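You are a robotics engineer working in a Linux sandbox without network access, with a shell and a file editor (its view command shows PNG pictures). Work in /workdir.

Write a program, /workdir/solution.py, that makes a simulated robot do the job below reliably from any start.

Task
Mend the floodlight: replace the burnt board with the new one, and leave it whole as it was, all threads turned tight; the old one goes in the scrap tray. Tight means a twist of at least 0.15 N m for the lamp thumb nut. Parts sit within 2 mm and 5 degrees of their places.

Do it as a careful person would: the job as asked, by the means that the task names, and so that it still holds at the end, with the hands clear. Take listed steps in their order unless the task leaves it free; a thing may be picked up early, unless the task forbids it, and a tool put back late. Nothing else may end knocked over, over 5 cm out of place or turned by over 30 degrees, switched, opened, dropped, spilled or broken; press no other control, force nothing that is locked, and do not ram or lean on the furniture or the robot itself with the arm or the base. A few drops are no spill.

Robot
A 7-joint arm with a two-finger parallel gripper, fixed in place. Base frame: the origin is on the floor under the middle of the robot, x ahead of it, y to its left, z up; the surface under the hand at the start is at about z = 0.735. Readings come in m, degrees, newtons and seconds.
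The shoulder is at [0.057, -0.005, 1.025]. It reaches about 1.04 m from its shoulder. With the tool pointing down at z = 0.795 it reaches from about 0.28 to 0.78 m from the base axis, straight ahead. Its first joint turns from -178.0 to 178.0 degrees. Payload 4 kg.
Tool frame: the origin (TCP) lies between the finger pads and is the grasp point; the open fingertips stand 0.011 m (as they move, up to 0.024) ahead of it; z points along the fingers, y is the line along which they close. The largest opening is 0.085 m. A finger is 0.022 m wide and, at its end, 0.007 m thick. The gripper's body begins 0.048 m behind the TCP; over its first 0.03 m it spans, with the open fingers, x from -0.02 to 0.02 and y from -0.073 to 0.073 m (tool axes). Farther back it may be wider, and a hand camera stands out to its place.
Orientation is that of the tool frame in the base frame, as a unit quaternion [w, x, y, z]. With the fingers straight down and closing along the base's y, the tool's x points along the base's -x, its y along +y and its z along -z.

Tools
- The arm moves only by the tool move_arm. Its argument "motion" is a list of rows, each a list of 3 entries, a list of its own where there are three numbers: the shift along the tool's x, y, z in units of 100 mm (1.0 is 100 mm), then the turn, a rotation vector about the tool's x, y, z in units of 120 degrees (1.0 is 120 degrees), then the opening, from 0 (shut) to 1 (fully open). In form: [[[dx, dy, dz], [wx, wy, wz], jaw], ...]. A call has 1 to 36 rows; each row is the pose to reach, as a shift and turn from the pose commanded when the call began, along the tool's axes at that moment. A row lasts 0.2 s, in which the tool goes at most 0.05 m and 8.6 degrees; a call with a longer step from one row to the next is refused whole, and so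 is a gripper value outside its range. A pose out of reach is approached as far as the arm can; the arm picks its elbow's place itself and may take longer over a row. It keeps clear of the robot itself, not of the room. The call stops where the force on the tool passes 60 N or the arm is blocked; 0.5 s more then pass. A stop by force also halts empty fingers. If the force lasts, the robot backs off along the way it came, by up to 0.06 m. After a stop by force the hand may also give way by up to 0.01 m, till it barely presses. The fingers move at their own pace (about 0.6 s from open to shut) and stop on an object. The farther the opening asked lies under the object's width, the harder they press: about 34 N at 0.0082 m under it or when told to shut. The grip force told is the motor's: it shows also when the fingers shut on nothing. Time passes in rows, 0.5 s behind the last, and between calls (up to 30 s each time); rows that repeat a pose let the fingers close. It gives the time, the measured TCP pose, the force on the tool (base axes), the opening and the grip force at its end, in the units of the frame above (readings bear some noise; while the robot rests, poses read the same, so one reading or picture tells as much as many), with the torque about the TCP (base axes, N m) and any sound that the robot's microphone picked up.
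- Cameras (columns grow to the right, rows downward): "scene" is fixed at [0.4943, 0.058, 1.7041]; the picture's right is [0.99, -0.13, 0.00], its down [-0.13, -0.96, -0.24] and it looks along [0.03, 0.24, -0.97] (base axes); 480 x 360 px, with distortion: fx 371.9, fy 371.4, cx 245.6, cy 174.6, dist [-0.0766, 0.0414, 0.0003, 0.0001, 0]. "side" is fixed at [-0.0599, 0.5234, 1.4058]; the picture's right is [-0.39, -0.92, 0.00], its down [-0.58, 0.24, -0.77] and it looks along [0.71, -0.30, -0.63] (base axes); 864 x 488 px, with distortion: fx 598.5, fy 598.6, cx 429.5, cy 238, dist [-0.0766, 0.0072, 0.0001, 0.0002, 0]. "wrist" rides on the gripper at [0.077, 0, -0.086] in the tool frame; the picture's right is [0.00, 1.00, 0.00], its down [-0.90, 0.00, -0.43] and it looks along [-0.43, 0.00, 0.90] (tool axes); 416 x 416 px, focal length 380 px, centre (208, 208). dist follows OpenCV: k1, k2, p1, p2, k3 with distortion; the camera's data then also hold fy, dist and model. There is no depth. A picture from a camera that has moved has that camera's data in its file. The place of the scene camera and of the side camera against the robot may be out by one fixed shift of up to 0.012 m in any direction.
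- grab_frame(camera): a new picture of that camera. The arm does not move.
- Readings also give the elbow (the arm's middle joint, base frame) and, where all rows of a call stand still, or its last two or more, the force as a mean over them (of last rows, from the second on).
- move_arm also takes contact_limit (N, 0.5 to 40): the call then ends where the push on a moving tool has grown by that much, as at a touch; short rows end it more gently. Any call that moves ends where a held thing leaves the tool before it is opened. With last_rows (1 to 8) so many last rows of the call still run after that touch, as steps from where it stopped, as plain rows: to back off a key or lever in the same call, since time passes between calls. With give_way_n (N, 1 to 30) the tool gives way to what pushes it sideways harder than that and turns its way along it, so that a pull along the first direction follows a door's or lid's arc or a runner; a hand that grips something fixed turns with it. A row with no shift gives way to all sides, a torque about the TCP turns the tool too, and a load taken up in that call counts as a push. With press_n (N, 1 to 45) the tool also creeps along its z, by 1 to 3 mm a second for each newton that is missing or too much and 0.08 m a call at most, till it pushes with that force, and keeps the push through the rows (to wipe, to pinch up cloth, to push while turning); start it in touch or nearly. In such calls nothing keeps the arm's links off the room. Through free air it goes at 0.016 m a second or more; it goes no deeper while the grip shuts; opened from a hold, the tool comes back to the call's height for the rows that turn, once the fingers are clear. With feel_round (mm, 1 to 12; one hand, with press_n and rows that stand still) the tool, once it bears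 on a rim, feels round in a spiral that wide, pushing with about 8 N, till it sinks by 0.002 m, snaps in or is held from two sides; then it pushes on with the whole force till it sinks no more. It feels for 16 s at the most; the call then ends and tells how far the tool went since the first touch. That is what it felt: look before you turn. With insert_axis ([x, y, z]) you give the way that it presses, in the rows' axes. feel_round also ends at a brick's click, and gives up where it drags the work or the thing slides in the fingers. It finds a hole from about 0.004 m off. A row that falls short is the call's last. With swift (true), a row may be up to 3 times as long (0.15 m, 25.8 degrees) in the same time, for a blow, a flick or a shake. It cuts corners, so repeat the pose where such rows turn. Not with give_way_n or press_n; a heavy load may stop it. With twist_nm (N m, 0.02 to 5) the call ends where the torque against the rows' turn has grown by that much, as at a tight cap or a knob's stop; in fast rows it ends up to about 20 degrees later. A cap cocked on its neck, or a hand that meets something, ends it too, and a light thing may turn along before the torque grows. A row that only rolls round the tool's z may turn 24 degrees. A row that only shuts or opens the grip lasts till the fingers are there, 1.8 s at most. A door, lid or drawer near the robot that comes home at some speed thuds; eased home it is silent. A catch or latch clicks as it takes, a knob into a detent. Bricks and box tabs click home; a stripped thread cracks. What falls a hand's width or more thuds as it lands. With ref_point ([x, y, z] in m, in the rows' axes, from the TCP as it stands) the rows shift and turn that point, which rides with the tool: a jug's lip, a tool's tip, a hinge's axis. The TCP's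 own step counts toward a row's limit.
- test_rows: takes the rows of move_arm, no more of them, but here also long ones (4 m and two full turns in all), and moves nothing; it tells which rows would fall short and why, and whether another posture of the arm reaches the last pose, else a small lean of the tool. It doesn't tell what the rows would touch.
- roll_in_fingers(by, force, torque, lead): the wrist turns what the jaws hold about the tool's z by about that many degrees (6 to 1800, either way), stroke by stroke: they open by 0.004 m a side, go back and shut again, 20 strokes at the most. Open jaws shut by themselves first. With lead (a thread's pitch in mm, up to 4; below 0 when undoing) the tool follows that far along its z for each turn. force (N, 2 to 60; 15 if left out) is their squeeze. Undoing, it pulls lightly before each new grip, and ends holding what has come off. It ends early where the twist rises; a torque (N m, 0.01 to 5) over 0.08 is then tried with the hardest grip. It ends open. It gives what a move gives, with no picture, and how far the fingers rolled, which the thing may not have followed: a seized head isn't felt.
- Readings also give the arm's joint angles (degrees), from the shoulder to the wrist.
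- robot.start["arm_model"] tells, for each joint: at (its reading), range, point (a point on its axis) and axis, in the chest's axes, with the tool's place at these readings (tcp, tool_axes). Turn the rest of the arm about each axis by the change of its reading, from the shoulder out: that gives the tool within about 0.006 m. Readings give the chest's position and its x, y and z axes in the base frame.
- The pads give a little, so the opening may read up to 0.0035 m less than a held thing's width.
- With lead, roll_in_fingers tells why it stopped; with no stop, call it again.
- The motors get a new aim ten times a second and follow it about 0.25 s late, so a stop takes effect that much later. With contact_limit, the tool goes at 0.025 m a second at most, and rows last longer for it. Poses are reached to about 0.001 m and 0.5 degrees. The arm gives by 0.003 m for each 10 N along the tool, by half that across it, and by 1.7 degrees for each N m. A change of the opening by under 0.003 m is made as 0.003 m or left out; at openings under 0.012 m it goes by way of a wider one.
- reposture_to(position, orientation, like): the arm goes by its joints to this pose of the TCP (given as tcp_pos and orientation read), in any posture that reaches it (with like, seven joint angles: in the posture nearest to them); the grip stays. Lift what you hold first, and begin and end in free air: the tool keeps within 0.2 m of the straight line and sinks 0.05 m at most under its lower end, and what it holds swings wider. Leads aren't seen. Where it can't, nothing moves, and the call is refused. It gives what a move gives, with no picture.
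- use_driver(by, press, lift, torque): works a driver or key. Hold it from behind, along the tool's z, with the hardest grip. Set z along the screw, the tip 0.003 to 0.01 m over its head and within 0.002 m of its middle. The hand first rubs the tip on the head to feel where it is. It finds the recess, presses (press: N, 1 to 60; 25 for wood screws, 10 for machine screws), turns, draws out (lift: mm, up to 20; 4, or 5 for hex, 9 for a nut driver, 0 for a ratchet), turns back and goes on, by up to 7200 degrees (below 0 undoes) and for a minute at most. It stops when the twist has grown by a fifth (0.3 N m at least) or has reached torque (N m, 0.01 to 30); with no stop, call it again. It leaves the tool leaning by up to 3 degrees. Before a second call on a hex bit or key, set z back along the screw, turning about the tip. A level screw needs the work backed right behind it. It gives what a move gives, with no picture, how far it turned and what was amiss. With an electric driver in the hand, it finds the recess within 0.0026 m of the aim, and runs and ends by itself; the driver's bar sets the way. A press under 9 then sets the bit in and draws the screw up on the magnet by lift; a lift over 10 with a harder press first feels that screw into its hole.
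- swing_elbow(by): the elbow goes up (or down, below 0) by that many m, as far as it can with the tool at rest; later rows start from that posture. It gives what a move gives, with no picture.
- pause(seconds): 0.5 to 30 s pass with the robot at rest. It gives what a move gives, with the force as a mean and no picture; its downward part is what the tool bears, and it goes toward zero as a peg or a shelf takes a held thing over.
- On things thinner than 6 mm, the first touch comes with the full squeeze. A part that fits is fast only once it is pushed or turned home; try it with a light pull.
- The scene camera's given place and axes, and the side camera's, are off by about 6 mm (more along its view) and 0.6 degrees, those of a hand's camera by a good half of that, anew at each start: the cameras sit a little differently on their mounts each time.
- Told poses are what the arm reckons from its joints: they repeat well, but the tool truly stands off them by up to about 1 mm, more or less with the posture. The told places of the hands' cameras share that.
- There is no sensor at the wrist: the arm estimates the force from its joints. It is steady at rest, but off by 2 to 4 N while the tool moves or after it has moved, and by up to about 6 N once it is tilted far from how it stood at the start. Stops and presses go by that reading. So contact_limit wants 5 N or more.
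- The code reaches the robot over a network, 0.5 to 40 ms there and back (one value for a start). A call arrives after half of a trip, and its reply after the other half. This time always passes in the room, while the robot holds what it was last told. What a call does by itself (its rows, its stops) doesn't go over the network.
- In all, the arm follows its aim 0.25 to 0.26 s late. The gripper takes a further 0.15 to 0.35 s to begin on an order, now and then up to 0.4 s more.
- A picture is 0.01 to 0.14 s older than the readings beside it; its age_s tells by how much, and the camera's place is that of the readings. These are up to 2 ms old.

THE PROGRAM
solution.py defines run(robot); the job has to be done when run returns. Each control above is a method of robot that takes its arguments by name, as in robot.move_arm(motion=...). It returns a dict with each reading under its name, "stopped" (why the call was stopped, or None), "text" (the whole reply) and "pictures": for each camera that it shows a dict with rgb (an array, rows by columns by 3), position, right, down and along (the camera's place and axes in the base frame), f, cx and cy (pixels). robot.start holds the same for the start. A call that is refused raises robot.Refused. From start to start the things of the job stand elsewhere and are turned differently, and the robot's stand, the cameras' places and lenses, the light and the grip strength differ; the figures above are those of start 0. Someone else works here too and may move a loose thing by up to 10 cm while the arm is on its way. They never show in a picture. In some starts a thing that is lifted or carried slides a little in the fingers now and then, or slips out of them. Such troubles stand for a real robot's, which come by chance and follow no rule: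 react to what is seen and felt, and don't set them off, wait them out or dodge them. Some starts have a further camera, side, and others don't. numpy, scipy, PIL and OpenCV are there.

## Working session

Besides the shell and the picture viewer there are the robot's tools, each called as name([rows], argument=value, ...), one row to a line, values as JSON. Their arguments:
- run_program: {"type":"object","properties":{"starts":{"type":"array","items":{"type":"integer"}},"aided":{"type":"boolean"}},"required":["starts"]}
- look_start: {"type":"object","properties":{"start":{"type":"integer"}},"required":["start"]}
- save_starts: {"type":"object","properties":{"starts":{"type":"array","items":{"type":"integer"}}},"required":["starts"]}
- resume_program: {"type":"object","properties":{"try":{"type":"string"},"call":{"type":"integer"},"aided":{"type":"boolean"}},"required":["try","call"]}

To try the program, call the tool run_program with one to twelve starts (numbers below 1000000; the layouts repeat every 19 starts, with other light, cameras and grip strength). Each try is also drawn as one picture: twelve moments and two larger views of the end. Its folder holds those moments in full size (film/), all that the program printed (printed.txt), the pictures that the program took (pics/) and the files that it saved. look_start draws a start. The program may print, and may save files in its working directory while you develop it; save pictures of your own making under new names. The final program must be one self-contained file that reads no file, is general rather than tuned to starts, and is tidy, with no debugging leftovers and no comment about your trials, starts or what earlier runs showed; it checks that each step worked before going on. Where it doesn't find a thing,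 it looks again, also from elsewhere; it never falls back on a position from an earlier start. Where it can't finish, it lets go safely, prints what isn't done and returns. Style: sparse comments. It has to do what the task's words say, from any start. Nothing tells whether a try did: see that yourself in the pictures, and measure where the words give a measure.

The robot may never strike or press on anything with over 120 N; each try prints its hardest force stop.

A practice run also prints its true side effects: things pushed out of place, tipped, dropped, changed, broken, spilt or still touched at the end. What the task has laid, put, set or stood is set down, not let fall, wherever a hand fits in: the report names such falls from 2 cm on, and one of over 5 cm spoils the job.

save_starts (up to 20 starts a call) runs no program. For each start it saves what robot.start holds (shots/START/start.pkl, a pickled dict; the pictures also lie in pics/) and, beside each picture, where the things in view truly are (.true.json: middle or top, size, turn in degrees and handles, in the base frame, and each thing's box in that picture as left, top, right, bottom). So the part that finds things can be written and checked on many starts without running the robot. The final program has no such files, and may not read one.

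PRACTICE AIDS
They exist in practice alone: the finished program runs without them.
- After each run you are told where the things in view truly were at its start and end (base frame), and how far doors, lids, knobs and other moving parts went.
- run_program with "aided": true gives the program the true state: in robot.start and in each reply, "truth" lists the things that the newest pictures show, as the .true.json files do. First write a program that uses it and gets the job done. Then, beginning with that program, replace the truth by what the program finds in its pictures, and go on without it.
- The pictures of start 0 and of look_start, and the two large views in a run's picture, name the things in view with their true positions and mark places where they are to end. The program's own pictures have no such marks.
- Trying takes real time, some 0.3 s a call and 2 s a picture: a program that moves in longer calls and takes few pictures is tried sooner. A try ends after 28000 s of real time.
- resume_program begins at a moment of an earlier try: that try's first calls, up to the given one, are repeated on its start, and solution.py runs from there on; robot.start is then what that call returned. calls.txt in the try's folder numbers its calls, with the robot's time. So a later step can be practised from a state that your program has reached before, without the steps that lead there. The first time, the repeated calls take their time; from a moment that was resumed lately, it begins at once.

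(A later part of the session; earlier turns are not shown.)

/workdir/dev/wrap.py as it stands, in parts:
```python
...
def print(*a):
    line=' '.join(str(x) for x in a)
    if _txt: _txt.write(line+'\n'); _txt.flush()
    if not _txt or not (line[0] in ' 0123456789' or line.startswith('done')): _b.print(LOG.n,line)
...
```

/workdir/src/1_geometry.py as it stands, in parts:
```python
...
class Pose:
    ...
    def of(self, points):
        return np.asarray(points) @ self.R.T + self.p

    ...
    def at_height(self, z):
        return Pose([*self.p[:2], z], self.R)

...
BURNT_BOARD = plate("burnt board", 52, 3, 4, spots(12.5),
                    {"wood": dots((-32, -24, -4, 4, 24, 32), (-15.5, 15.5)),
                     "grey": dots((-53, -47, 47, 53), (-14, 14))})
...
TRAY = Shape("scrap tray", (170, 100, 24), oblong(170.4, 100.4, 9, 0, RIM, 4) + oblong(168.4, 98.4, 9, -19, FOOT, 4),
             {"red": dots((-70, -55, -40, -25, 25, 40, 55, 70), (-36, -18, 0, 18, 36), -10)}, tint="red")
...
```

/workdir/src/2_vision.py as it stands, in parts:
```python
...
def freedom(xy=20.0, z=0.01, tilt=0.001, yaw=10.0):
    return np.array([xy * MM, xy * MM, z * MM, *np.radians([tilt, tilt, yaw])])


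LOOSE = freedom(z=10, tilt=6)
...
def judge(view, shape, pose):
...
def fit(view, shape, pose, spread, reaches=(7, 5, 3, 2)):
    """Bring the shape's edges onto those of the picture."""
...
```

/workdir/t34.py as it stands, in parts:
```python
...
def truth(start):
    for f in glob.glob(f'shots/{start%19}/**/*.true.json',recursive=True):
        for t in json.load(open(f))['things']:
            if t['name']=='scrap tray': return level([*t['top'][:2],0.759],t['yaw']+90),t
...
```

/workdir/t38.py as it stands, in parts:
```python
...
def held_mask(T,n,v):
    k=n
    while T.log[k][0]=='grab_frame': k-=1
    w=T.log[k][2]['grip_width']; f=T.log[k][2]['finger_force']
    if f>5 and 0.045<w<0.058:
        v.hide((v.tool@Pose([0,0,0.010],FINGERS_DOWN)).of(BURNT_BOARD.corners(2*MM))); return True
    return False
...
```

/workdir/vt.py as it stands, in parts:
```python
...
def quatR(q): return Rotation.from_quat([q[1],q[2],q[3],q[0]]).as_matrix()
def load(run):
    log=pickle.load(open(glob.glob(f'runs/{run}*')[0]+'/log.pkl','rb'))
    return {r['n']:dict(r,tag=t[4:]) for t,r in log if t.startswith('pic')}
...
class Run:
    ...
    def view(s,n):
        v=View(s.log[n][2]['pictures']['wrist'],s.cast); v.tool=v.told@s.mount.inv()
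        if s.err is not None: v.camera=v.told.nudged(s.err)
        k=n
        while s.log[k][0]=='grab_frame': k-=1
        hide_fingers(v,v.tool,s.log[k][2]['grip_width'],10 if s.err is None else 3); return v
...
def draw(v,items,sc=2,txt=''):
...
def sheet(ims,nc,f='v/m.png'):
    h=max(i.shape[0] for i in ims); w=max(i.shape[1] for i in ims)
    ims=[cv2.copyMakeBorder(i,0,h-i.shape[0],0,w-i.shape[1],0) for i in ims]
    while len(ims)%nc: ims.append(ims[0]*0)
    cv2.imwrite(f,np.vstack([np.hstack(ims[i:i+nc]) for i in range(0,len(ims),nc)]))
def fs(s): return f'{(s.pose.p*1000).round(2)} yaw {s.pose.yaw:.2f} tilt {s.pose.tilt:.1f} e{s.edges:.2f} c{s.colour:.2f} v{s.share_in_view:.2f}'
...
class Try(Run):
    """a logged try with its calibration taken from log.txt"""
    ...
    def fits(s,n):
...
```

save_starts(starts=[280,281,282,283,284,285,286,287,288,289,290,291,292,293,294,295,296,297,298,299])

```text
shots/280: start.pkl, pics/000_scene.true.json, pics/000_wrist.true.json, pics/000_side.true.json
shots/281: start.pkl, pics/000_scene.true.json, pics/000_wrist.true.json, pics/000_side.true.json
shots/282: start.pkl, pics/000_scene.true.json, pics/000_wrist.true.json, pics/000_side.true.json
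shots/283: start.pkl, pics/000_scene.true.json, pics/000_wrist.true.json, pics/000_side.true.json
shots/284: start.pkl, pics/000_scene.true.json, pics/000_wrist.true.json, pics/000_side.true.json
shots/285: start.pkl, pics/000_scene.true.json, pics/000_wrist.true.json, pics/000_side.true.json
shots/286: start.pkl, pics/000_scene.true.json, pics/000_wrist.true.json, pics/000_side.true.json
shots/287: start.pkl, pics/000_scene.true.json, pics/000_wrist.true.json, pics/000_side.true.json
shots/288: start.pkl, pics/000_scene.true.json, pics/000_wrist.true.json, pics/000_side.true.json
shots/289: start.pkl, pics/000_scene.true.json, pics/000_wrist.true.json, pics/000_side.true.json
shots/290: start.pkl, pics/000_scene.true.json, pics/000_wrist.true.json, pics/000_side.true.json
shots/291: start.pkl, pics/000_scene.true.json, pics/000_wrist.true.json, pics/000_side.true.json
shots/292: start.pkl, pics/000_scene.true.json, pics/000_wrist.true.json, pics/000_side.true.json
shots/293: start.pkl, pics/000_scene.true.json, pics/000_wrist.true.json, pics/000_side.true.json
shots/294: start.pkl, pics/000_scene.true.json, pics/000_wrist.true.json, pics/000_side.true.json
shots/295: start.pkl, pics/000_scene.true.json, pics/000_wrist.true.json, pics/000_side.true.json
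shots/296: start.pkl, pics/000_scene.true.json, pics/000_wrist.true.json, pics/000_side.true.json
shots/297: start.pkl, pics/000_scene.true.json, pics/000_wrist.true.json, pics/000_side.true.json
shots/298: start.pkl, pics/000_scene.true.json, pics/000_wrist.true.json, pics/000_side.true.json
shots/299: start.pkl, pics/000_scene.true.json, pics/000_wrist.true.json, pics/000_side.true.json
```

```bash
cd /workdir && cat > light.py <<'E'
from vt import *
import os
def metrics(rgb):
    raw=np.asarray(rgb,np.float32); soft=cv2.GaussianBlur(raw,(0,0),1.3)
    px=soft[:250].reshape(-1,3); plain=(np.ptp(px,axis=1)<0.25*px.mean(1))&(px.mean(1)>40)
    g=np.median(px[plain],0)
    gray=raw.mean(2); noise=np.median(np.abs(np.diff(gray[:250],axis=1)))
    # sharpness at the fingers' outline
    s=cv2.GaussianBlur(gray,(0,0),0.6); a=np.abs(np.diff(s[270:330],axis=1)); b=np.abs(s[270:330,8:]-s[270:330,:-8])
    sharp=np.median(a.max(1)/b.max(1))
    return g.mean(),g[0]/g[1],g[2]/g[1],noise,sharp,np.median(gray[330:400,:25])
D={}
for d in glob.glob('shots/*/start.pkl'):
    D[int(d.split('/')[1])]=metrics(pickle.load(open(d,'rb'))['pictures']['wrist']['rgb'])
for f in glob.glob('runs/*/pics/000_wrist.png'):
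    k=int(f.split('/')[1].split('start')[1])
    if k not in D and int(f[5:8])>=9: D[k]=metrics(cv2.imread(f)[:,:,::-1])
ks=np.array(sorted(D)); A=np.array([D[k] for k in ks])
for i,nm in enumerate('bright r/g b/g noise sharp finger'.split()):
    o=np.argsort(A[:,i]); print(nm,'median',np.median(A[:,i]).round(2),'118:',round(D[118][i],2)); print('  lo',[(int(ks[j]),round(float(A[j,i]),2)) for j in o[:7]]); print('  hi',[(int(ks[j]),round(float(A[j,i]),2)) for j in o[::-1][:7]])
q=A[:,3]/A[:,0]/A[:,4]; o=np.argsort(-q); print('poor',[(int(ks[j]),round(float(q[j]),3)) for j in o[:14]],np.median(q))
E
python3 light.py
python3 - <<'E'
from vt import *
ims=[]
for name in ('022_start106','027_start118'):
    T=Try(name)
    for n in T.pics:
        for sh,p in T.fits(n)[:1]:
            if sh.name=='burnt board' and ('pick_up' in T.log[n][3] or 'check_hold' in T.log[n][3] or 'over' in T.log[n][3]):
                v=T.view(n); s=fit(v,BURNT_BOARD,p,LOOSE); ims.append(draw(v,[(BURNT_BOARD,s.pose)],1.3,f'{n} '+fs(s)[-18:]))
sheet(ims[:6],3)
E
```

```text
bright median 118.07 118: 92.2
  lo [(60, 75.07), (277, 80.48), (54, 81.62), (242, 82.12), (290, 82.19), (123, 85.67), (21, 86.78)]
  hi [(286, 189.26), (61, 163.7), (203, 162.21), (283, 161.78), (1, 159.32), (113, 157.63), (111, 154.84)]
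r/g median 0.97 118: 1.05
  lo [(265, 0.9), (244, 0.91), (219, 0.92), (120, 0.92), (221, 0.92), (240, 0.92), (227, 0.93)]
  hi [(237, 1.06), (242, 1.06), (293, 1.06), (9, 1.06), (112, 1.05), (118, 1.05), (225, 1.05)]
b/g median 0.99 118: 0.94
  lo [(225, 0.9), (237, 0.9), (104, 0.9), (9, 0.9), (57, 0.9), (207, 0.91), (293, 0.91)]
  hi [(265, 1.09), (111, 1.05), (248, 1.04), (247, 1.04), (260, 1.04), (126, 1.04), (284, 1.03)]
noise median 1.0 118: 1.67
  lo [(0, 0.67), (29, 0.67), (236, 0.67), (232, 0.67), (233, 0.67), (262, 0.67), (17, 0.67)]
  hi [(283, 2.33), (279, 2.33), (61, 2.33), (60, 2.0), (290, 2.0), (229, 2.0), (202, 2.0)]
sharp median 0.46 118: 0.73
  lo [(128, 0.29), (52, 0.32), (256, 0.32), (30, 0.32), (220, 0.33), (241, 0.33), (120, 0.33)]
  hi [(226, 0.78), (230, 0.74), (118, 0.73), (44, 0.71), (5, 0.69), (21, 0.67), (275, 0.67)]
finger median 28.67 118: 17.33
  lo [(298, 12.0), (290, 14.0), (123, 15.0), (104, 15.33), (210, 15.67), (21, 16.33), (224, 16.67)]
  hi [(208, 60.33), (212, 51.5), (122, 49.33), (37, 44.33), (230, 43.67), (275, 42.0), (128, 41.67)]
poor [(60, 0.048), (290, 0.045), (52, 0.044), (255, 0.044), (123, 0.044), (100, 0.041), (229, 0.041), (293, 0.041), (116, 0.039), (295, 0.038), (279, 0.038), (14, 0.038), (16, 0.037), (202, 0.037)] 0.020690262
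```

View /workdir/v/m.png

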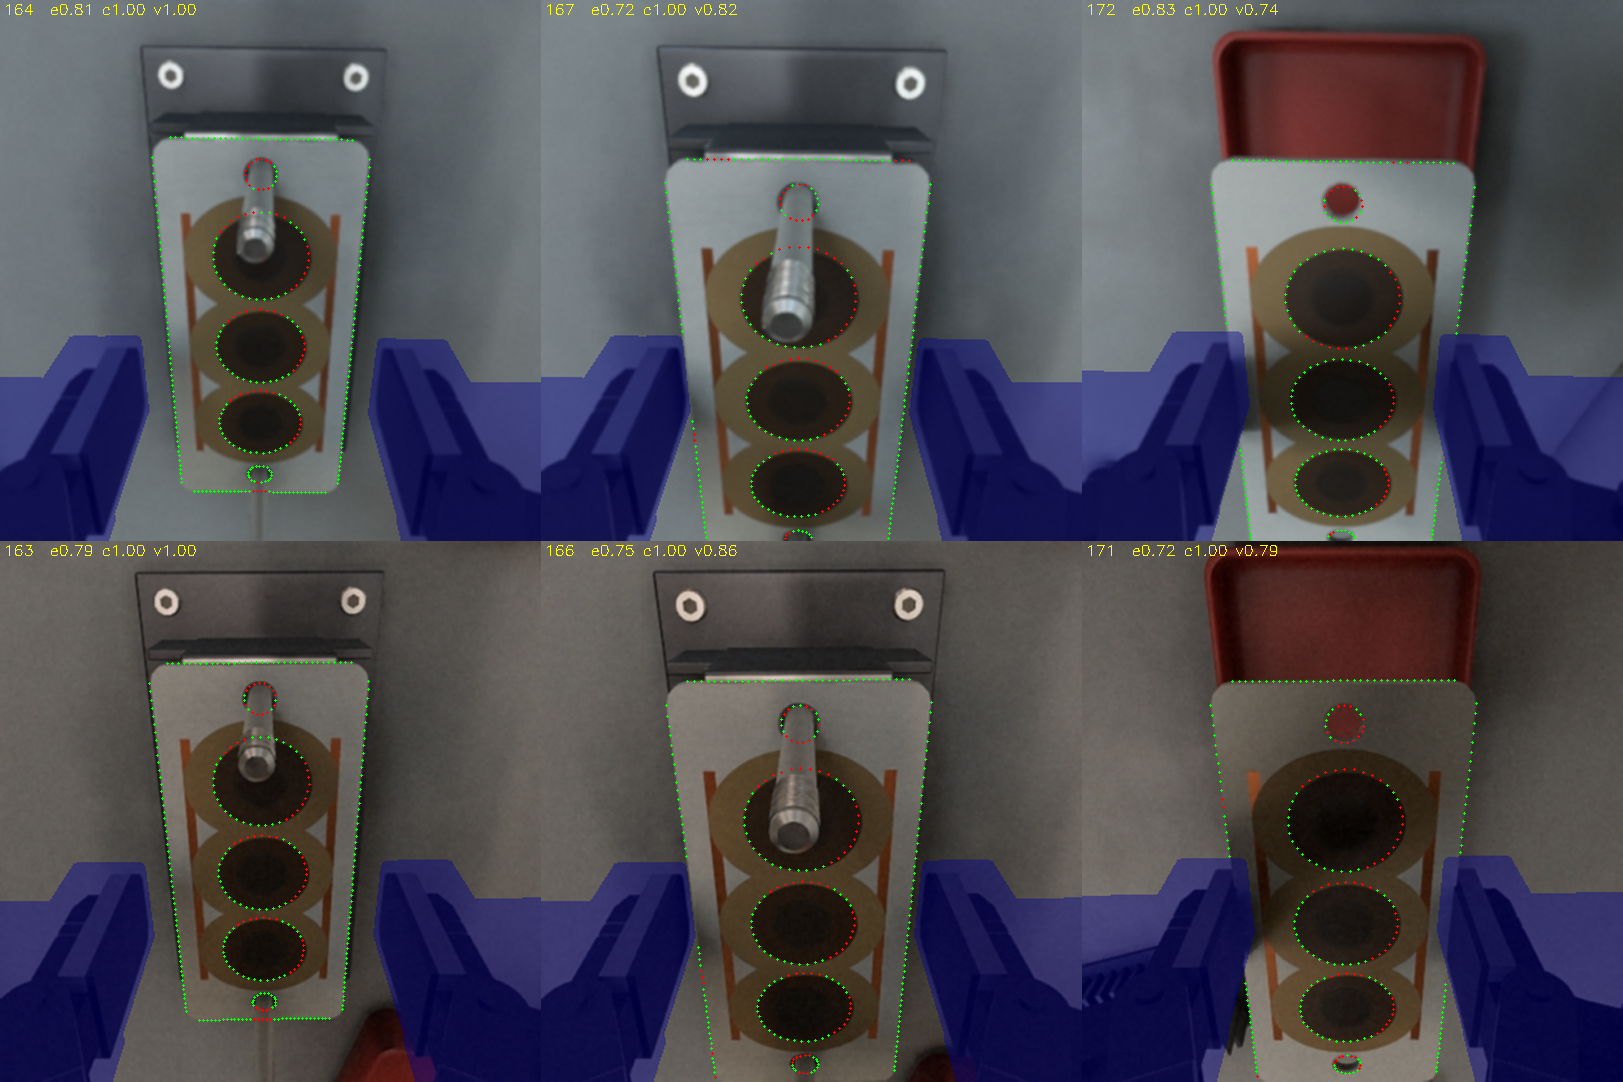

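run_program(starts=[277,290,286,265,242,283])

```text
start 277: the program ran to its end; ended at 875 s after 372 calls; force stops 0; side effects: none; picture: runs/033_start277/film.png
truly, at the start (base frame, m): new board middle [0.389, 0.547, 0.749], turned -53.0 degrees; spacer plate middle [0.506, 0.364, 0.78], turned -45.0 degrees; reflector block middle [0.506, 0.364, 0.792], turned -45.0 degrees; cover pane middle [0.506, 0.364, 0.804], turned -45.0 degrees; front frame middle [0.506, 0.364, 0.811], turned -45.0 degrees; lamp thumb nut middle [0.47, 0.4, 0.822], turned -45.0 degrees; lamp thumb nut middle [0.541, 0.329, 0.822], turned -45.0 degrees; burnt board middle [0.506, 0.364, 0.775], turned -45.0 degrees; scrap tray top [0.709, 0.261, 0.739], turned -24.0 degrees
truly, at the end (base frame, m): new board middle [0.506, 0.364, 0.775], turned -45.0 degrees; spacer plate middle [0.505, 0.364, 0.78], turned -45.0 degrees; reflector block middle [0.506, 0.364, 0.792], turned -45.0 degrees; cover pane middle [0.505, 0.365, 0.804], turned -45.0 degrees; front frame middle [0.506, 0.364, 0.811], turned -45.0 degrees; lamp thumb nut middle [0.47, 0.4, 0.822], turned 66.0 degrees; lamp thumb nut middle [0.541, 0.329, 0.822], turned 47.0 degrees; burnt board middle [0.707, 0.261, 0.741], turned -115.0 degrees; scrap tray top [0.709, 0.261, 0.739], turned -24.0 degrees; scrap tray middle [0.709, 0.261, 0.747], turned -24.0 degrees; leaflet middle [0.671, 0.633, 0.868], turned -52.0 degrees; ribbed parts rest middle [0.306, 0.483, 0.741], turned -53.0 degrees
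truly, parts that move: blue shipping box right side turns from 90 (shut) to 0 (open) degrees: 0 at the start, 0 to 0 on the way, 0 at the end; blue shipping box right back ear turns from 90 (shut) to 0 (open) degrees: 0 at the start, 0 to 0 on the way, 0 at the end; blue shipping box right lid wing turns from 90 (shut) to 0 (open) degrees: 0 at the start, 0 to 0 on the way, 0 at the end; blue shipping box right front ear turns from 90 (shut) to 0 (open) degrees: -0 at the start, -0 to -0 on the way, -0 at the end; blue shipping box inner wall turns from 90 (shut) to 0 (open) degrees: -0 at the start, -0 to -0 on the way, -0 at the end; blue shipping box front wall turns from 90 (shut) to 0 (open) degrees: -0 at the start, -0 to -0 on the way, -0 at the end
370 The floodlight is mended.

start 290: the program ran to its end; ended at 460 s after 198 calls; force stops 3, the hardest at 60 N; side effects: none; picture: runs/033_start290/film.png
truly, at the start (base frame, m): new board middle [0.321, 0.552, 0.749], turned -65.0 degrees; spacer plate middle [0.4, 0.4, 0.78], turned -45.0 degrees; reflector block middle [0.4, 0.4, 0.792], turned -45.0 degrees; cover pane middle [0.4, 0.4, 0.804], turned -45.0 degrees; front frame middle [0.4, 0.4, 0.811], turned -45.0 degrees; lamp thumb nut middle [0.364, 0.435, 0.822], turned -45.0 degrees; lamp thumb nut middle [0.435, 0.364, 0.822], turned -45.0 degrees; burnt board middle [0.4, 0.4, 0.775], turned -45.0 degrees; scrap tray top [0.531, 0.214, 0.739], turned -62.0 degrees; scrap tray middle [0.531, 0.214, 0.747], turned -62.0 degrees
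truly, at the end (base frame, m): new board middle [0.321, 0.552, 0.749], turned -65.0 degrees; spacer plate middle [0.253, 0.52, 0.75], turned -65.0 degrees; reflector block middle [0.12, 0.459, 0.764], turned -65.0 degrees; cover pane middle [0.186, 0.49, 0.75], turned -65.0 degrees; front frame middle [0.12, 0.459, 0.751], turned -65.0 degrees; lamp thumb nut middle [0.376, 0.239, 0.742], turned 33.0 degrees; lamp thumb nut middle [0.347, 0.269, 0.742], turned 56.0 degrees; burnt board middle [0.53, 0.214, 0.741], turned -151.0 degrees; scrap tray top [0.531, 0.214, 0.739], turned -62.0 degrees; scrap tray middle [0.531, 0.214, 0.747], turned -62.0 degrees; leaflet middle [0.723, 0.527, 0.868], turned -54.0 degrees
truly, parts that move: blue shipping box right side turns from 90 (shut) to 0 (open) degrees: 0 at the start, 0 to 0 on the way, 0 at the end; blue shipping box right back ear turns from 90 (shut) to 0 (open) degrees: 0 at the start, 0 to 0 on the way, 0 at the end; blue shipping box right lid wing turns from 90 (shut) to 0 (open) degrees: 0 at the start, 0 to 0 on the way, 0 at the end; blue shipping box right front ear turns from 90 (shut) to 0 (open) degrees: -0 at the start, -0 to -0 on the way, -0 at the end; blue shipping box inner wall turns from 90 (shut) to 0 (open) degrees: -0 at the start, -0 to -0 on the way, -0 at the end
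188 Not done, from this step on: lay the burnt board in the scrap tray (the arm can't get where it has to).

start 286: the program ran to its end; ended at 895 s after 383 calls; force stops 0; side effects: none; picture: runs/033_start286/film.png
truly, at the start (base frame, m): new board middle [0.524, 0.519, 0.749], turned -33.0 degrees; spacer plate middle [0.576, 0.293, 0.78], turned -45.0 degrees; reflector block middle [0.576, 0.293, 0.792], turned -45.0 degrees; cover pane middle [0.576, 0.293, 0.804], turned -45.0 degrees; front frame middle [0.576, 0.293, 0.811], turned -45.0 degrees; lamp thumb nut middle [0.541, 0.329, 0.822], turned -45.0 degrees; lamp thumb nut middle [0.612, 0.258, 0.822], turned -45.0 degrees; burnt board middle [0.576, 0.293, 0.775], turned -45.0 degrees; scrap tray top [0.643, 0.116, 0.739], turned -62.0 degrees; blue shipping box right front ear middle [0.194, 0.519, 0.736], turned to -0.0 degrees (shut 90.0, open 0.0); o-ring tin middle [0.308, 0.506, 0.744], turned -37.0 degrees; blue shipping box right side middle [0.256, 0.58, 0.736], turned to 0.0 degrees (shut 90.0, open 0.0); blue shipping box inner wall middle [0.075, 0.563, 0.736], turned to -0.0 degrees (shut 90.0, open 0.0); blue shipping box wall top middle [0.094, 0.582, 0.736], turned to -0.0 degrees (shut 90.0, open 0.0); blue shipping box front wall middle [0.113, 0.601, 0.736], turned to -0.0 degrees (shut 90.0, open 0.0); blue shipping box middle [0.174, 0.662, 0.736], turned -45.0 degrees
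truly, at the end (base frame, m): new board middle [0.577, 0.294, 0.775], turned -45.0 degrees; spacer plate middle [0.577, 0.294, 0.78], turned -45.0 degrees; reflector block middle [0.577, 0.294, 0.792], turned -45.0 degrees; cover pane middle [0.576, 0.294, 0.804], turned -45.0 degrees; front frame middle [0.577, 0.294, 0.811], turned -45.0 degrees; lamp thumb nut middle [0.541, 0.329, 0.822], turned 60.0 degrees; lamp thumb nut middle [0.612, 0.258, 0.822], turned 46.0 degrees; burnt board middle [0.645, 0.117, 0.741], turned -152.0 degrees; scrap tray top [0.643, 0.116, 0.739], turned -62.0 degrees; scrap tray middle [0.643, 0.116, 0.747], turned -62.0 degrees; ribbed parts rest middle [0.468, 0.431, 0.741], turned -33.0 degrees; leaflet middle [0.837, 0.48, 0.868], turned -53.0 degrees
truly, parts that move: blue shipping box right front ear turns from 90 (shut) to 0 (open) degrees: -0 at the start, -0 to -0 on the way, -0 at the end; blue shipping box right side turns from 90 (shut) to 0 (open) degrees: 0 at the start, 0 to 0 on the way, 0 at the end; blue shipping box inner wall turns from 90 (shut) to 0 (open) degrees: -0 at the start, -0 to -0 on the way, -0 at the end; blue shipping box wall top turns from 90 (shut) to 0 (open) degrees: -0 at the start, -0 to -0 on the way, -0 at the end; blue shipping box front wall turns from 90 (shut) to 0 (open) degrees: -0 at the start, -0 to -0 on the way, -0 at the end; blue shipping box right back ear turns from 90 (shut) to 0 (open) degrees: 0 at the start, 0 to 0 on the way, 0 at the end; blue shipping box right lid wing turns from 90 (shut) to 0 (open) degrees: 0 at the start, 0 to 0 on the way, 0 at the end
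135 Looking again: the reflector block slipped out of the fingers.
381 The floodlight is mended.

start 265: the program ran to its end; ended at 845 s after 387 calls; force stops 0; side effects: none; picture: runs/033_start265/film.png
truly, at the start (base frame, m): new board middle [0.39, 0.409, 0.749], turned -62.0 degrees; spacer plate middle [0.47, 0.258, 0.78], turned -45.0 degrees; reflector block middle [0.47, 0.258, 0.792], turned -45.0 degrees; cover pane middle [0.47, 0.258, 0.804], turned -45.0 degrees; front frame middle [0.47, 0.258, 0.811], turned -45.0 degrees; lamp thumb nut middle [0.435, 0.293, 0.822], turned -45.0 degrees; lamp thumb nut middle [0.506, 0.223, 0.822], turned -45.0 degrees; burnt board middle [0.47, 0.258, 0.775], turned -45.0 degrees; scrap tray top [0.607, 0.177, 0.739], turned -42.0 degrees; ribbed parts rest middle [0.297, 0.36, 0.741], turned -62.0 degrees; o-ring tin middle [0.202, 0.47, 0.744], turned -37.0 degrees; spare cell case middle [0.279, 0.548, 0.744], turned -49.0 degrees; blue shipping box right side middle [0.15, 0.545, 0.736], turned to 0.0 degrees (shut 90.0, open 0.0); blue shipping box right front ear middle [0.088, 0.483, 0.736], turned to -0.0 degrees (shut 90.0, open 0.0); blue shipping box right back ear middle [0.21, 0.605, 0.736], turned to 0.0 degrees (shut 90.0, open 0.0); scrap tray middle [0.607, 0.177, 0.747], turned -42.0 degrees
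truly, at the end (base frame, m): new board middle [0.471, 0.258, 0.775], turned -45.0 degrees; spacer plate middle [0.47, 0.258, 0.78], turned -45.0 degrees; reflector block middle [0.471, 0.258, 0.792], turned -45.0 degrees; cover pane middle [0.471, 0.258, 0.804], turned -45.0 degrees; front frame middle [0.471, 0.258, 0.811], turned -45.0 degrees; lamp thumb nut middle [0.435, 0.293, 0.822], turned 46.0 degrees; lamp thumb nut middle [0.506, 0.223, 0.822], turned 47.0 degrees; burnt board middle [0.608, 0.177, 0.741], turned -132.0 degrees; scrap tray top [0.607, 0.177, 0.739], turned -42.0 degrees; scrap tray middle [0.607, 0.177, 0.747], turned -42.0 degrees; ribbed parts rest middle [0.298, 0.361, 0.741], turned -62.0 degrees; leaflet middle [0.686, 0.497, 0.868], turned -49.0 degrees
truly, parts that move: blue shipping box right side turns from 90 (shut) to 0 (open) degrees: 0 at the start, 0 to 0 on the way, 0 at the end; blue shipping box right front ear turns from 90 (shut) to 0 (open) degrees: -0 at the start, -0 to -0 on the way, -0 at the end; blue shipping box right back ear turns from 90 (shut) to 0 (open) degrees: 0 at the start, 0 to 0 on the way, 0 at the end; blue shipping box inner wall turns from 90 (shut) to 0 (open) degrees: -0 at the start, -0 to -0 on the way, -0 at the end; blue shipping box right lid wing turns from 90 (shut) to 0 (open) degrees: 0 at the start, 0 to 0 on the way, 0 at the end
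120 Looking again: the cover pane slipped out of the fingers.
385 The floodlight is mended.

start 242: the program ran to its end; ended at 866 s after 371 calls; force stops 0; side effects: none; picture: runs/033_start242/film.png
truly, at the start (base frame, m): new board middle [0.429, 0.593, 0.749], turned -40.0 degrees; spacer plate middle [0.506, 0.435, 0.78], turned -45.0 degrees; reflector block middle [0.506, 0.435, 0.792], turned -45.0 degrees; cover pane middle [0.506, 0.435, 0.804], turned -45.0 degrees; front frame middle [0.506, 0.435, 0.811], turned -45.0 degrees; lamp thumb nut middle [0.47, 0.47, 0.822], turned -45.0 degrees; lamp thumb nut middle [0.541, 0.4, 0.822], turned -45.0 degrees; burnt board middle [0.506, 0.435, 0.775], turned -45.0 degrees; scrap tray top [0.587, 0.314, 0.739], turned -42.0 degrees
truly, at the end (base frame, m): new board middle [0.506, 0.436, 0.775], turned -45.0 degrees; spacer plate middle [0.506, 0.436, 0.78], turned -45.0 degrees; reflector block middle [0.506, 0.435, 0.792], turned -45.0 degrees; cover pane middle [0.506, 0.435, 0.804], turned -45.0 degrees; front frame middle [0.506, 0.436, 0.811], turned -45.0 degrees; lamp thumb nut middle [0.47, 0.47, 0.822], turned 49.0 degrees; lamp thumb nut middle [0.541, 0.4, 0.822], turned 50.0 degrees; burnt board middle [0.586, 0.314, 0.741], turned -132.0 degrees; scrap tray top [0.587, 0.314, 0.739], turned -42.0 degrees; scrap tray middle [0.587, 0.314, 0.747], turned -42.0 degrees; leaflet middle [0.655, 0.653, 0.868], turned -49.0 degrees; ribbed parts rest middle [0.361, 0.514, 0.741], turned -40.0 degrees
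truly, parts that move: blue shipping box right side turns from 90 (shut) to 0 (open) degrees: 0 at the start, 0 to 0 on the way, 0 at the end; blue shipping box right back ear turns from 90 (shut) to 0 (open) degrees: 0 at the start, 0 to 0 on the way, 0 at the end; blue shipping box right front ear turns from 90 (shut) to 0 (open) degrees: -0 at the start, -0 to -0 on the way, -0 at the end; blue shipping box right lid wing turns from 90 (shut) to 0 (open) degrees: 0 at the start, 0 to 0 on the way, 0 at the end
368 The floodlight is mended.

start 283: the program ran to its end; ended at 903 s after 365 calls; force stops 0; side effects: none; picture: runs/033_start283/film.png
truly, at the start (base frame, m): new board middle [0.465, 0.643, 0.749], turned -35.0 degrees; spacer plate middle [0.541, 0.47, 0.78], turned -45.0 degrees; reflector block middle [0.541, 0.47, 0.792], turned -45.0 degrees; cover pane middle [0.541, 0.47, 0.804], turned -45.0 degrees; front frame middle [0.541, 0.47, 0.811], turned -45.0 degrees; lamp thumb nut middle [0.506, 0.506, 0.822], turned -45.0 degrees; lamp thumb nut middle [0.576, 0.435, 0.822], turned -45.0 degrees; burnt board middle [0.541, 0.47, 0.775], turned -45.0 degrees; scrap tray top [0.689, 0.32, 0.739], turned -98.0 degrees; ribbed parts rest middle [0.404, 0.557, 0.741], turned -35.0 degrees; o-ring tin middle [0.272, 0.682, 0.744], turned -37.0 degrees; blue shipping box right front ear middle [0.159, 0.695, 0.736], turned to -0.0 degrees (shut 90.0, open 0.0)
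truly, at the end (base frame, m): new board middle [0.541, 0.47, 0.775], turned -45.0 degrees; spacer plate middle [0.541, 0.47, 0.78], turned -45.0 degrees; reflector block middle [0.541, 0.469, 0.792], turned -45.0 degrees; cover pane middle [0.541, 0.469, 0.804], turned -45.0 degrees; front frame middle [0.541, 0.469, 0.811], turned -45.0 degrees; lamp thumb nut middle [0.506, 0.506, 0.822], turned 45.0 degrees; lamp thumb nut middle [0.576, 0.435, 0.822], turned 40.0 degrees; burnt board middle [0.69, 0.321, 0.741], turned -9.0 degrees; scrap tray top [0.688, 0.32, 0.739], turned -98.0 degrees; scrap tray middle [0.688, 0.32, 0.747], turned -98.0 degrees; ribbed parts rest middle [0.405, 0.557, 0.741], turned -35.0 degrees; leaflet middle [0.777, 0.68, 0.868], turned -44.0 degrees
truly, parts that move: blue shipping box right front ear turns from 90 (shut) to 0 (open) degrees: -0 at the start, -0 to -0 on the way, -0 at the end; blue shipping box right side turns from 90 (shut) to 0 (open) degrees: 0 at the start, 0 to 0 on the way, 0 at the end; blue shipping box right back ear turns from 90 (shut) to 0 (open) degrees: 0 at the start, 0 to 0 on the way, 0 at the end; blue shipping box right lid wing turns from 90 (shut) to 0 (open) degrees: 0 at the start, 0 to 0 on the way, 0 at the end
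363 The floodlight is mended.
```

```bash
cd /workdir && tail -42 runs/033_start290/log.txt | cut -c1-330; cat t32.py
```

```text
      fit burnt board [399.2 399.4 776. ] y134.7 t0.6 e0.83 c1.00 v1.00
      fit burnt board [399.2 399.4 776. ] y134.7 t0.6 e0.83 c1.00 v1.00
      fit burnt board [398.9 400.  776.4] y134.6 t4.7 e0.54 c1.00 v1.00
      fit burnt board [399.2 399.4 776. ] y134.7 t0.6 e0.82 c1.00 v1.00
167 pick_up>go t413.0 [399.9 399.4 809.2] F [1.0, -0.4, -1.0] w61.4/0 j 47 43 -3 88 2 47 83  
168 pick_up>feel_to t415.3 [399.5 399.4 785.4] F [2.0, 0.2, 0.2] w61.4/0 j 47 46 -3 89 2 44 83  
169 PIC pick_up
      fit burnt board [399.1 399.5 775.8] y134.7 t0.2 e0.70 c1.00 v0.96
170 pick_up>grip t417.0 [399.5 399.4 785.6] F [1.7, 0.6, 0.5] w51.8/28 j 47 46 -3 89 3 45 83  
171 pick_up>lift>feel_to t421.1 [399.4 399.4 869.3] F [0.9, 0.4, -1.1] w51.8/28 j 47 38 -2 85 1 56 84  
172 over>travel>go t423.2 [473.5 292.6 868.7] F [0.5, -0.1, -1.0] w51.8/28 j 42 36 12 89 -8 54 46  
173 over>travel>go t425.1 [528.9 212.8 869.5] F [0.7, -0.1, -1.4] w51.8/28 j 39 38 24 88 -17 57 18  
174 PIC scrap>over>check_hold
      fit burnt board [529.9 213.1 859.6] y28.2 t0.4 e0.72 c1.00 v0.89
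      HOLD [0.19 0.09 9.39] [0.2 0.2 0.3] was [0.33 0.   9.79] [ 0.2 -0.1  0.2]
      fit scrap tray [528.9 213.5 758.3] y28.2 t0.0 e0.34 c1.00 v0.34
175 look_at>travel>go t426.8 [465.7 229.3 933.3] F [1.6, -0.2, -0.9] w51.8/28 j 41 27 17 93 -9 60 44  
176 look_at>travel>go t428.3 [416.1 241.7 984.2] F [0.6, -0.1, -2.1] w51.8/27 j 41 20 9 93 -3 66 64  
177 PIC find_tray>looks_around>look_at
      fit scrap tray [533.2 215.2 758.3] y28.2 t0.0 e1.00 c1.00 v0.35
178 look_at>travel>go t430.6 [508.9 162.4 984.1] F [0.6, -0.6, -1.0] w51.8/28 j 35 26 23 85 -11 70 32  
179 look_at>travel>go t432.3 [563.9 114.7 984.1] F [1.4, -0.4, -2.0] w51.8/27 j 30 32 30 77 -16 74 10 | stopped in row 6: the force on the tool passed its limit at 60 N (the readings are from after the stop); the commanded pose is now the measured one {'stops so far': '1, the hardest at 60 N'}
180 look_at>travel>go t433.2 [570.1 114.8 981.7] F [-8.8, 9.9, -5.3] w51.8/28 j 32 33 32 77 -15 73 5  {'stops so far': '1, the hardest at 60 N'}
181 look_at>travel>go t434.1 [570.4 114.9 981.6] F [-17.1, 19.2, -9.6] w51.8/28 j 32 33 32 77 -15 72 5  {'stops so far': '1, the hardest at 60 N'}
182 look_at>travel>go t435.1 [569.5 115.  982.2] F [-19.9, 20.3, -15.6] w51.8/28 j 32 33 32 77 -15 73 5  {'stops so far': '1, the hardest at 60 N'}
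183 look_at>travel>go t436.0 [569.2 114.6 982.6] F [-20.2, 19.3, -17.2] w51.8/28 j 32 33 32 77 -15 73 5  {'stops so far': '1, the hardest at 60 N'}
184 look_at>travel>go t436.9 [570.8 114.8 984.5] F [-20.0, 19.7, -18.0] w51.8/28 j 32 32 32 77 -15 73 5  {'stops so far': '1, the hardest at 60 N'}
185 travel>go>untwist t438.8 [571.7 114.5 984.4] F [-6.2, 9.1, -2.5] w51.8/28 j 18 30 7 76 0 71 -6  {'stops so far': '1, the hardest at 60 N'}
186 look_at>travel>go t439.7 [570.8 115.  984.8] F [-15.0, 20.3, -2.6] w51.8/28 j 17 30 6 76 -1 71 -5  {'stops so far': '1, the hardest at 60 N'}
187 look_at>travel>go t440.6 [570.9 115.  984.7] F [-22.5, 29.5, -5.3] w51.8/28 j 18 30 7 76 -1 71 -5  {'stops so far': '1, the hardest at 60 N'}
188 look_at>travel>go t441.6 [568.  115.7 986.3] F [-25.0, 38.6, -2.9] w51.8/28 j 17 31 7 75 -2 73 -5  {'stops so far': '1, the hardest at 60 N'}
Not done, from this step on: lay the burnt board in the scrap tray (the arm can't get where it has to).
189 set_down>travel>go t442.6 [570.2 123.1 981.9] F [-2.9, 4.7, 2.4] w51.8/27 j 16 29 5 78 -3 68 -2 | stopped in row 3: the force on the tool passed its limit at 60 N (the readings are from after the stop); the commanded pose is now the measured one {'stops so far': '2, the hardest at 60 N'}
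190 set_down>travel>go t443.2 [571.8 122.3 982.7] F [1.0, -1.1, -1.6] w51.8/28 j 16 30 5 77 -3 69 -3 | stopped in row 1: the force on the tool passed its limit at 60 N (the readings are from after the stop); the commanded pose is now the measured one {'stops so far': '3, the hardest at 60 N'}
191 set_down>travel>go t445.4 [527.5 213.7 869. ] F [1.1, 0.3, -0.9] w51.8/28 j 24 37 0 87 0 54 3  {'stops so far': '3, the hardest at 60 N'}
192 set_down>travel>feel_to t449.1 [528.1 213.7 794.9] F [1.6, 0.4, -1.1] w51.8/28 j 24 44 0 91 1 44 3  {'stops so far': '3, the hardest at 60 N'}
193 withdraw>set_down>feel_to t453.0 [528.6 213.7 759. ] F [0.5, 0.5, -0.6] w51.8/28 j 24 47 0 91 1 40 3 | stopped in row 15: CONTACT {'stops so far': '3, the hardest at 60 N'}
194 withdraw>set_down>feel_to t454.8 [528.5 213.6 759. ] F [-0.1, -0.1, -0.8] w51.8/27 j 24 47 0 91 1 40 3 | stopped in row 6: CONTACT {'stops so far': '3, the hardest at 60 N'}
195 set_down>release>grip t455.9 [528.5 213.6 759. ] F [0.1, 0.1, -1.4] w60.2/0 j 24 47 0 91 1 40 3  {'stops so far': '3, the hardest at 60 N'}
196 release>rise>go t457.3 [527.9 214.5 869.3] F [1.6, -0.1, -0.8] w60.2/0 j 23 37 -1 87 1 55 3  {'stops so far': '3, the hardest at 60 N'}
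197 withdraw>grip t458.4 [527.4 213.5 869.3] F [0.6, 0.8, -2.1] w67.8/0 j 23 37 -1 87 1 55 3  {'stops so far': '3, the hardest at 60 N'}
198 withdraw>go t459.7 [527.2 213.6 984.6] F [0.6, 0.2, -1.1] w67.8/0 j 23 30 -1 76 0 72 3  {'stops so far': '3, the hardest at 60 N'}
import pickle,glob,sys,numpy as np,re
u=np.array([1,-1,0])/2**.5
L=pickle.load(open('runs/021_start59/log.pkl','rb'))
for n in (338,339,341):
    r=L[n][2]
    if 'elbow' in r: print(n,r['elbow'],np.dot(r['elbow'],u))
for d in sorted(glob.glob(sys.argv[1])):
    try: L=pickle.load(open(d+'/log.pkl','rb'))
    except Exception: continue
    c=[l for l in open(d+'/log.txt') if 'calibrate' in l]
    if not c: continue
    x=[float(t) for t in re.findall(r'-?\d+\.?\d*',c[-1])]; lamp=np.array(x[6:9])/1000
    rows=[(np.dot(l[2]['elbow'],u),n,l[3].split('>')[-2:],l[2]['elbow'][2]) for n,l in enumerate(L) if 'elbow' in l[2] and l[0]!='grab_frame']
    m=max(rows); lo=min(r[3] for r in rows); mn=min(rows)
    print(d[5:],'lamp u %.3f v %.3f'%(lamp@u,(lamp[0]+lamp[1])/2**.5),'max elbow-lamp %.3f'%(m[0]-lamp@u),m[1:],'min %.3f'%(mn[0]-lamp@u),'lowest',lo)
```

View /workdir/runs/033_start290/film.png

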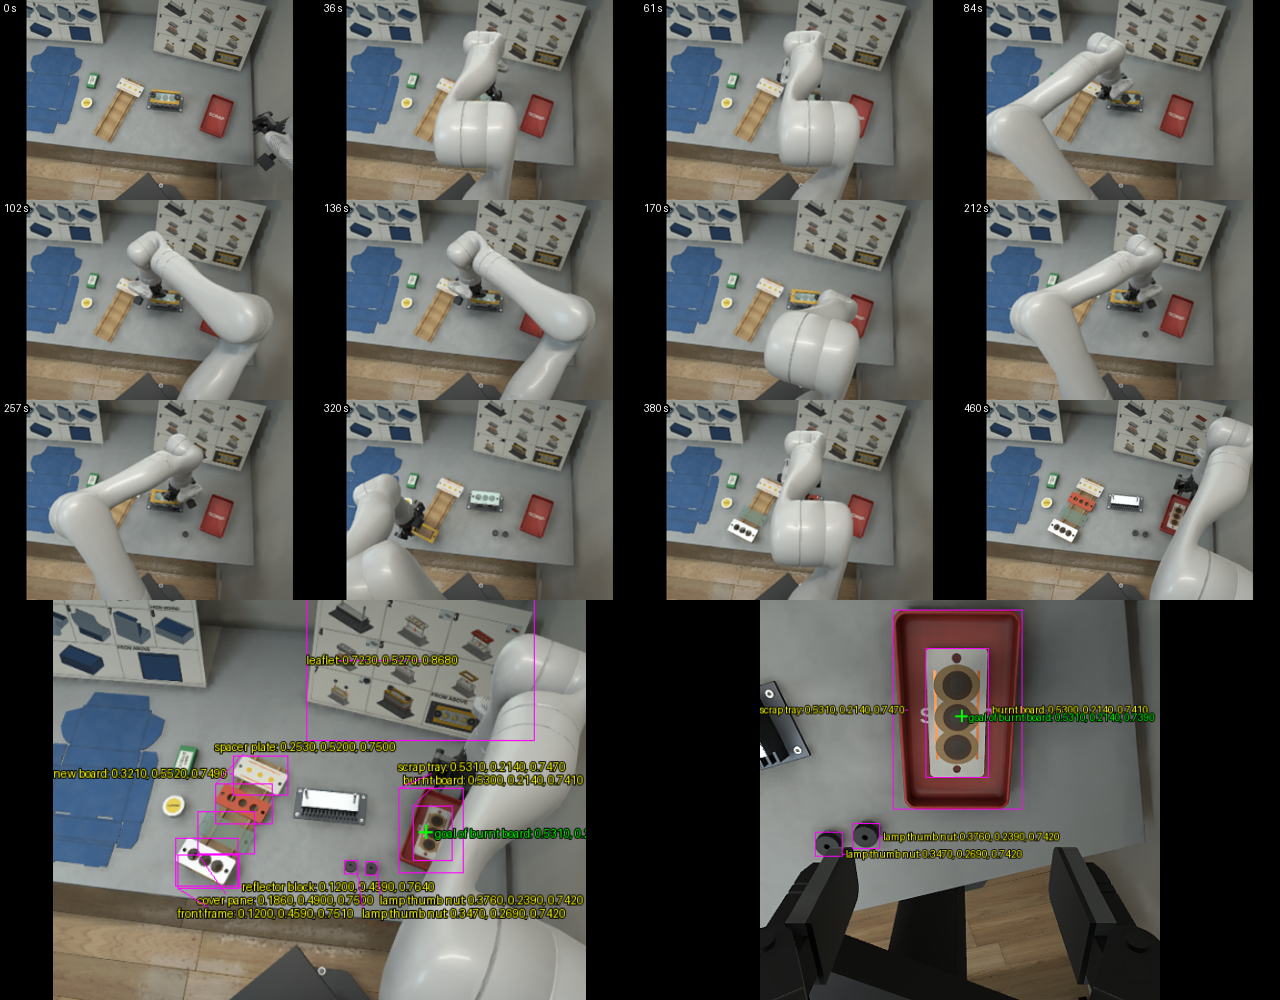

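```bash
cd /workdir && grep -n "scrap tray" runs/033_start290/log.txt | cut -c1-150; python3 - <<'E'
from t38 import *
T=Try('033_start290'); tr,_=truth(290); z=T.lamp.p[2]-0.056; tr=tr.at_height(z); ims=[]
for n in (6,174,177):
    n=min(T.pics,key=lambda p:abs(p-n))
    v=T.view(n); held_mask(T,n,v); s=fit(v,TRAY,tr,freedom(xy=3,yaw=2)); print(n,fs(s),fs(judge(v,TRAY,tr)),v.noise)
    ims.append(draw(v,[(TRAY,s.pose)],1.2,f'{n} '+fs(s)[-18:]))
    ims.append(cv2.resize(np.clip(v.tints['red']*50,0,255).astype('u1'),None,fx=1.2,fy=1.2))
sheet(ims[::2]+ims[1::2],3)
E
cat > range.py <<'E'
from vt import *
import collections
D=collections.defaultdict(list)
u=np.array([1,-1,0])/2**.5; w=np.array([1,1,0])/2**.5
for pre in sys.argv[1:]:
  for d in sorted(glob.glob(f'runs/{pre}*')):
    try: L=pickle.load(open(d+'/log.pkl','rb')); c=[l for l in open(d+'/log.txt') if 'calibrate' in l]; x=[float(t) for t in re.findall(r'-?\d+\.?\d*',c[-1])]
    except Exception: continue
    lamp=np.array(x[6:9])/1000
    for n,l in enumerate(L):
        r=l[2]
        if l[0]=='grab_frame': continue
        t=Pose(r['tcp_pos'],quatR(r['orientation'])); k=next((s for s in ('look_at','find_lamp','lamp_views','untwist') if s in l[3]),'start' if n==0 else 'other')
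        cam=t.of([0.077,0,-0.086]); D[k].append(((t.p-lamp)@u,(cam-lamp)@u,(t.p-lamp)@w,(cam-lamp)@w,t.p[2],d[5:8]+d[14:],n))
for k,v in D.items():
    print(k,len(v))
    for i,nm in enumerate(('tcp u','cam u','tcp v','cam v')):
        o=sorted(v,key=lambda x:-x[i]); top=[]; 
        for x in o:
            if x[5] not in [y[5] for y in top]: top.append(x)
            if len(top)==5: break
        print('  ',nm,'min %.2f'%o[-1][i],'max',*[f'{x[i]:.3f}(z{x[4]:.2f})@{x[5]}:{x[6]}' for x in top])
E
python3 range.py 014 016 017 02 03
```

```text
31:      fit scrap tray [528.9 213.5 758.3] y28.1 t0.0 e1.00 c1.00 v1.00
258:      fit scrap tray [528.9 213.5 758.3] y28.2 t0.0 e0.34 c1.00 v0.34
262:      fit scrap tray [533.2 215.2 758.3] y28.2 t0.0 e1.00 c1.00 v0.35
274:Not done, from this step on: lay the burnt board in the scrap tray (the arm can't get where it has to).
6 [528.92 213.55 758.3 ] yaw 28.09 tilt 0.0 e1.00 c1.00 v1.00 [531.  214.  758.3] yaw 28.00 tilt 0.0 e0.55 c1.00 v1.00 {None: 1.8584025382995606, 'green': 1.0333518266677857, 'red': 0.3201498530805111}
174 [530.77 214.43 758.3 ] yaw 28.20 tilt 0.0 e1.00 c1.00 v0.11 [531.  214.  758.3] yaw 28.00 tilt 0.0 e0.12 c1.00 v0.11 {None: 1.8538438558578492, 'green': 0.9017701029777527, 'red': 0.3355478823184967}
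177 [530.98 214.04 758.3 ] yaw 28.18 tilt 0.0 e1.00 c1.00 v0.32 [531.  214.  758.3] yaw 28.00 tilt 0.0 e1.00 c1.00 v0.32 {None: 1.8984333753585816, 'green': 0.913279938697815, 'red': 0.3312960147857666}
start 48
   tcp u min -0.36 max 0.290(z1.10)@033290:0 0.271(z1.06)@01657:0 0.271(z1.06)@01457:0 0.271(z1.06)@02157:0 0.269(z1.05)@023110:0
   cam u min -0.42 max 0.236(z1.10)@033290:0 0.216(z1.06)@01657:0 0.216(z1.06)@01457:0 0.216(z1.06)@02157:0 0.214(z1.05)@023110:0
   tcp v min -0.38 max -0.056(z1.03)@033265:0 -0.069(z1.08)@01656:0 -0.069(z1.08)@02156:0 -0.069(z1.08)@01456:0 -0.108(z1.05)@017100:0
   cam v min -0.43 max -0.110(z1.03)@033265:0 -0.124(z1.08)@01656:0 -0.124(z1.08)@02156:0 -0.124(z1.08)@01456:0 -0.163(z1.05)@017100:0
find_lamp 108
   tcp u min -0.36 max 0.291(z1.10)@033290:1 0.271(z1.06)@01457:1 0.271(z1.06)@01657:1 0.270(z1.06)@02157:1 0.269(z1.05)@023110:1
   cam u min -0.42 max 0.230(z1.06)@01457:1 0.229(z1.06)@01657:1 0.229(z1.06)@02157:1 0.223(z1.10)@033290:1 0.210(z1.05)@022106:1
   tcp v min -0.35 max 0.013(z1.12)@023108:3 0.008(z1.08)@01456:2 0.008(z1.08)@02156:2 0.008(z1.06)@01457:2 0.008(z1.07)@01656:2
   cam v min -0.34 max 0.013(z1.12)@023108:3 0.007(z1.08)@01456:2 0.007(z1.06)@01457:2 0.007(z1.07)@01656:2 0.007(z1.08)@02156:2
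other 13138
   tcp u min -0.26 max 0.318(z0.98)@033290:190 0.226(z0.87)@02153:217 0.226(z0.87)@023110:167 0.223(z0.87)@017100:171 0.217(z0.87)@033277:172
   cam u min -0.35 max 0.364(z0.98)@033290:190 0.262(z0.76)@02359:477 0.244(z0.76)@017100:176 0.226(z0.87)@023110:167 0.224(z0.87)@02161:321
   tcp v min -0.20 max 0.289(z0.87)@01659:72 0.139(z0.87)@02261:221 0.139(z0.79)@02161:198 0.138(z0.79)@01761:184 0.138(z0.79)@027118:185
   cam v min -0.20 max 0.346(z0.81)@01659:79 0.196(z0.87)@02261:193 0.195(z0.87)@02161:181 0.188(z0.87)@027118:177 0.188(z0.87)@01761:177
look_at 583
   tcp u min -0.24 max 0.323(z0.98)@033290:184 0.285(z0.98)@026118:205 0.276(z0.98)@01456:206 0.261(z0.98)@02261:207 0.259(z0.99)@01761:169
   cam u min -0.31 max 0.367(z0.98)@033290:184 0.336(z0.98)@01456:206 0.332(z0.98)@026118:205 0.316(z0.99)@023110:180 0.304(z0.98)@02261:207
   tcp v min -0.24 max 0.235(z0.87)@01659:85 0.112(z0.87)@02261:499 0.108(z0.87)@01658:147 0.099(z0.94)@027118:179 0.098(z0.98)@01459:22
   cam v min -0.27 max 0.308(z0.87)@01659:85 0.167(z0.94)@027118:179 0.167(z0.94)@02261:218 0.140(z0.99)@02359:179 0.140(z0.99)@02159:169
lamp_views 322
   tcp u min -0.01 max 0.005(z0.87)@022106:18 0.005(z0.87)@023109:15 0.005(z0.87)@027128:19 0.004(z0.87)@027125:16 0.004(z0.87)@02156:10
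   cam u min -0.08 max 0.082(z0.99)@023109:11 0.081(z0.87)@022106:13 0.081(z0.87)@02156:10 0.081(z0.87)@027128:13 0.081(z0.87)@027125:13
   tcp v min -0.04 max 0.004(z0.87)@023109:15 0.004(z0.87)@02258:18 0.004(z0.99)@033265:7 0.004(z0.87)@02158:14 0.003(z0.99)@027126:8
   cam v min -0.04 max 0.081(z0.99)@033265:7 0.081(z0.87)@02258:15 0.081(z0.98)@02158:6 0.081(z0.99)@027126:8 0.080(z0.98)@023109:8
untwist 11
   tcp u min 0.07 max 0.323(z0.98)@033290:185 0.146(z0.99)@02359:469 0.130(z0.99)@02159:344 0.105(z0.99)@02261:366 0.082(z0.99)@02158:318
   cam u min -0.00 max 0.367(z0.98)@033290:185 0.192(z0.99)@02158:318 0.075(z0.99)@02159:344 0.069(z0.99)@02359:469 0.027(z0.99)@02261:366
   tcp v min -0.13 max -0.079(z0.98)@033290:185 -0.122(z0.99)@02159:344 -0.128(z0.99)@02261:387 -0.128(z0.98)@02359:491 -0.129(z0.98)@02258:335
   cam v min -0.18 max -0.020(z0.98)@033290:185 -0.125(z0.98)@02359:491 -0.127(z0.99)@02261:387 -0.129(z0.99)@02258:357 -0.137(z0.99)@02158:318
```

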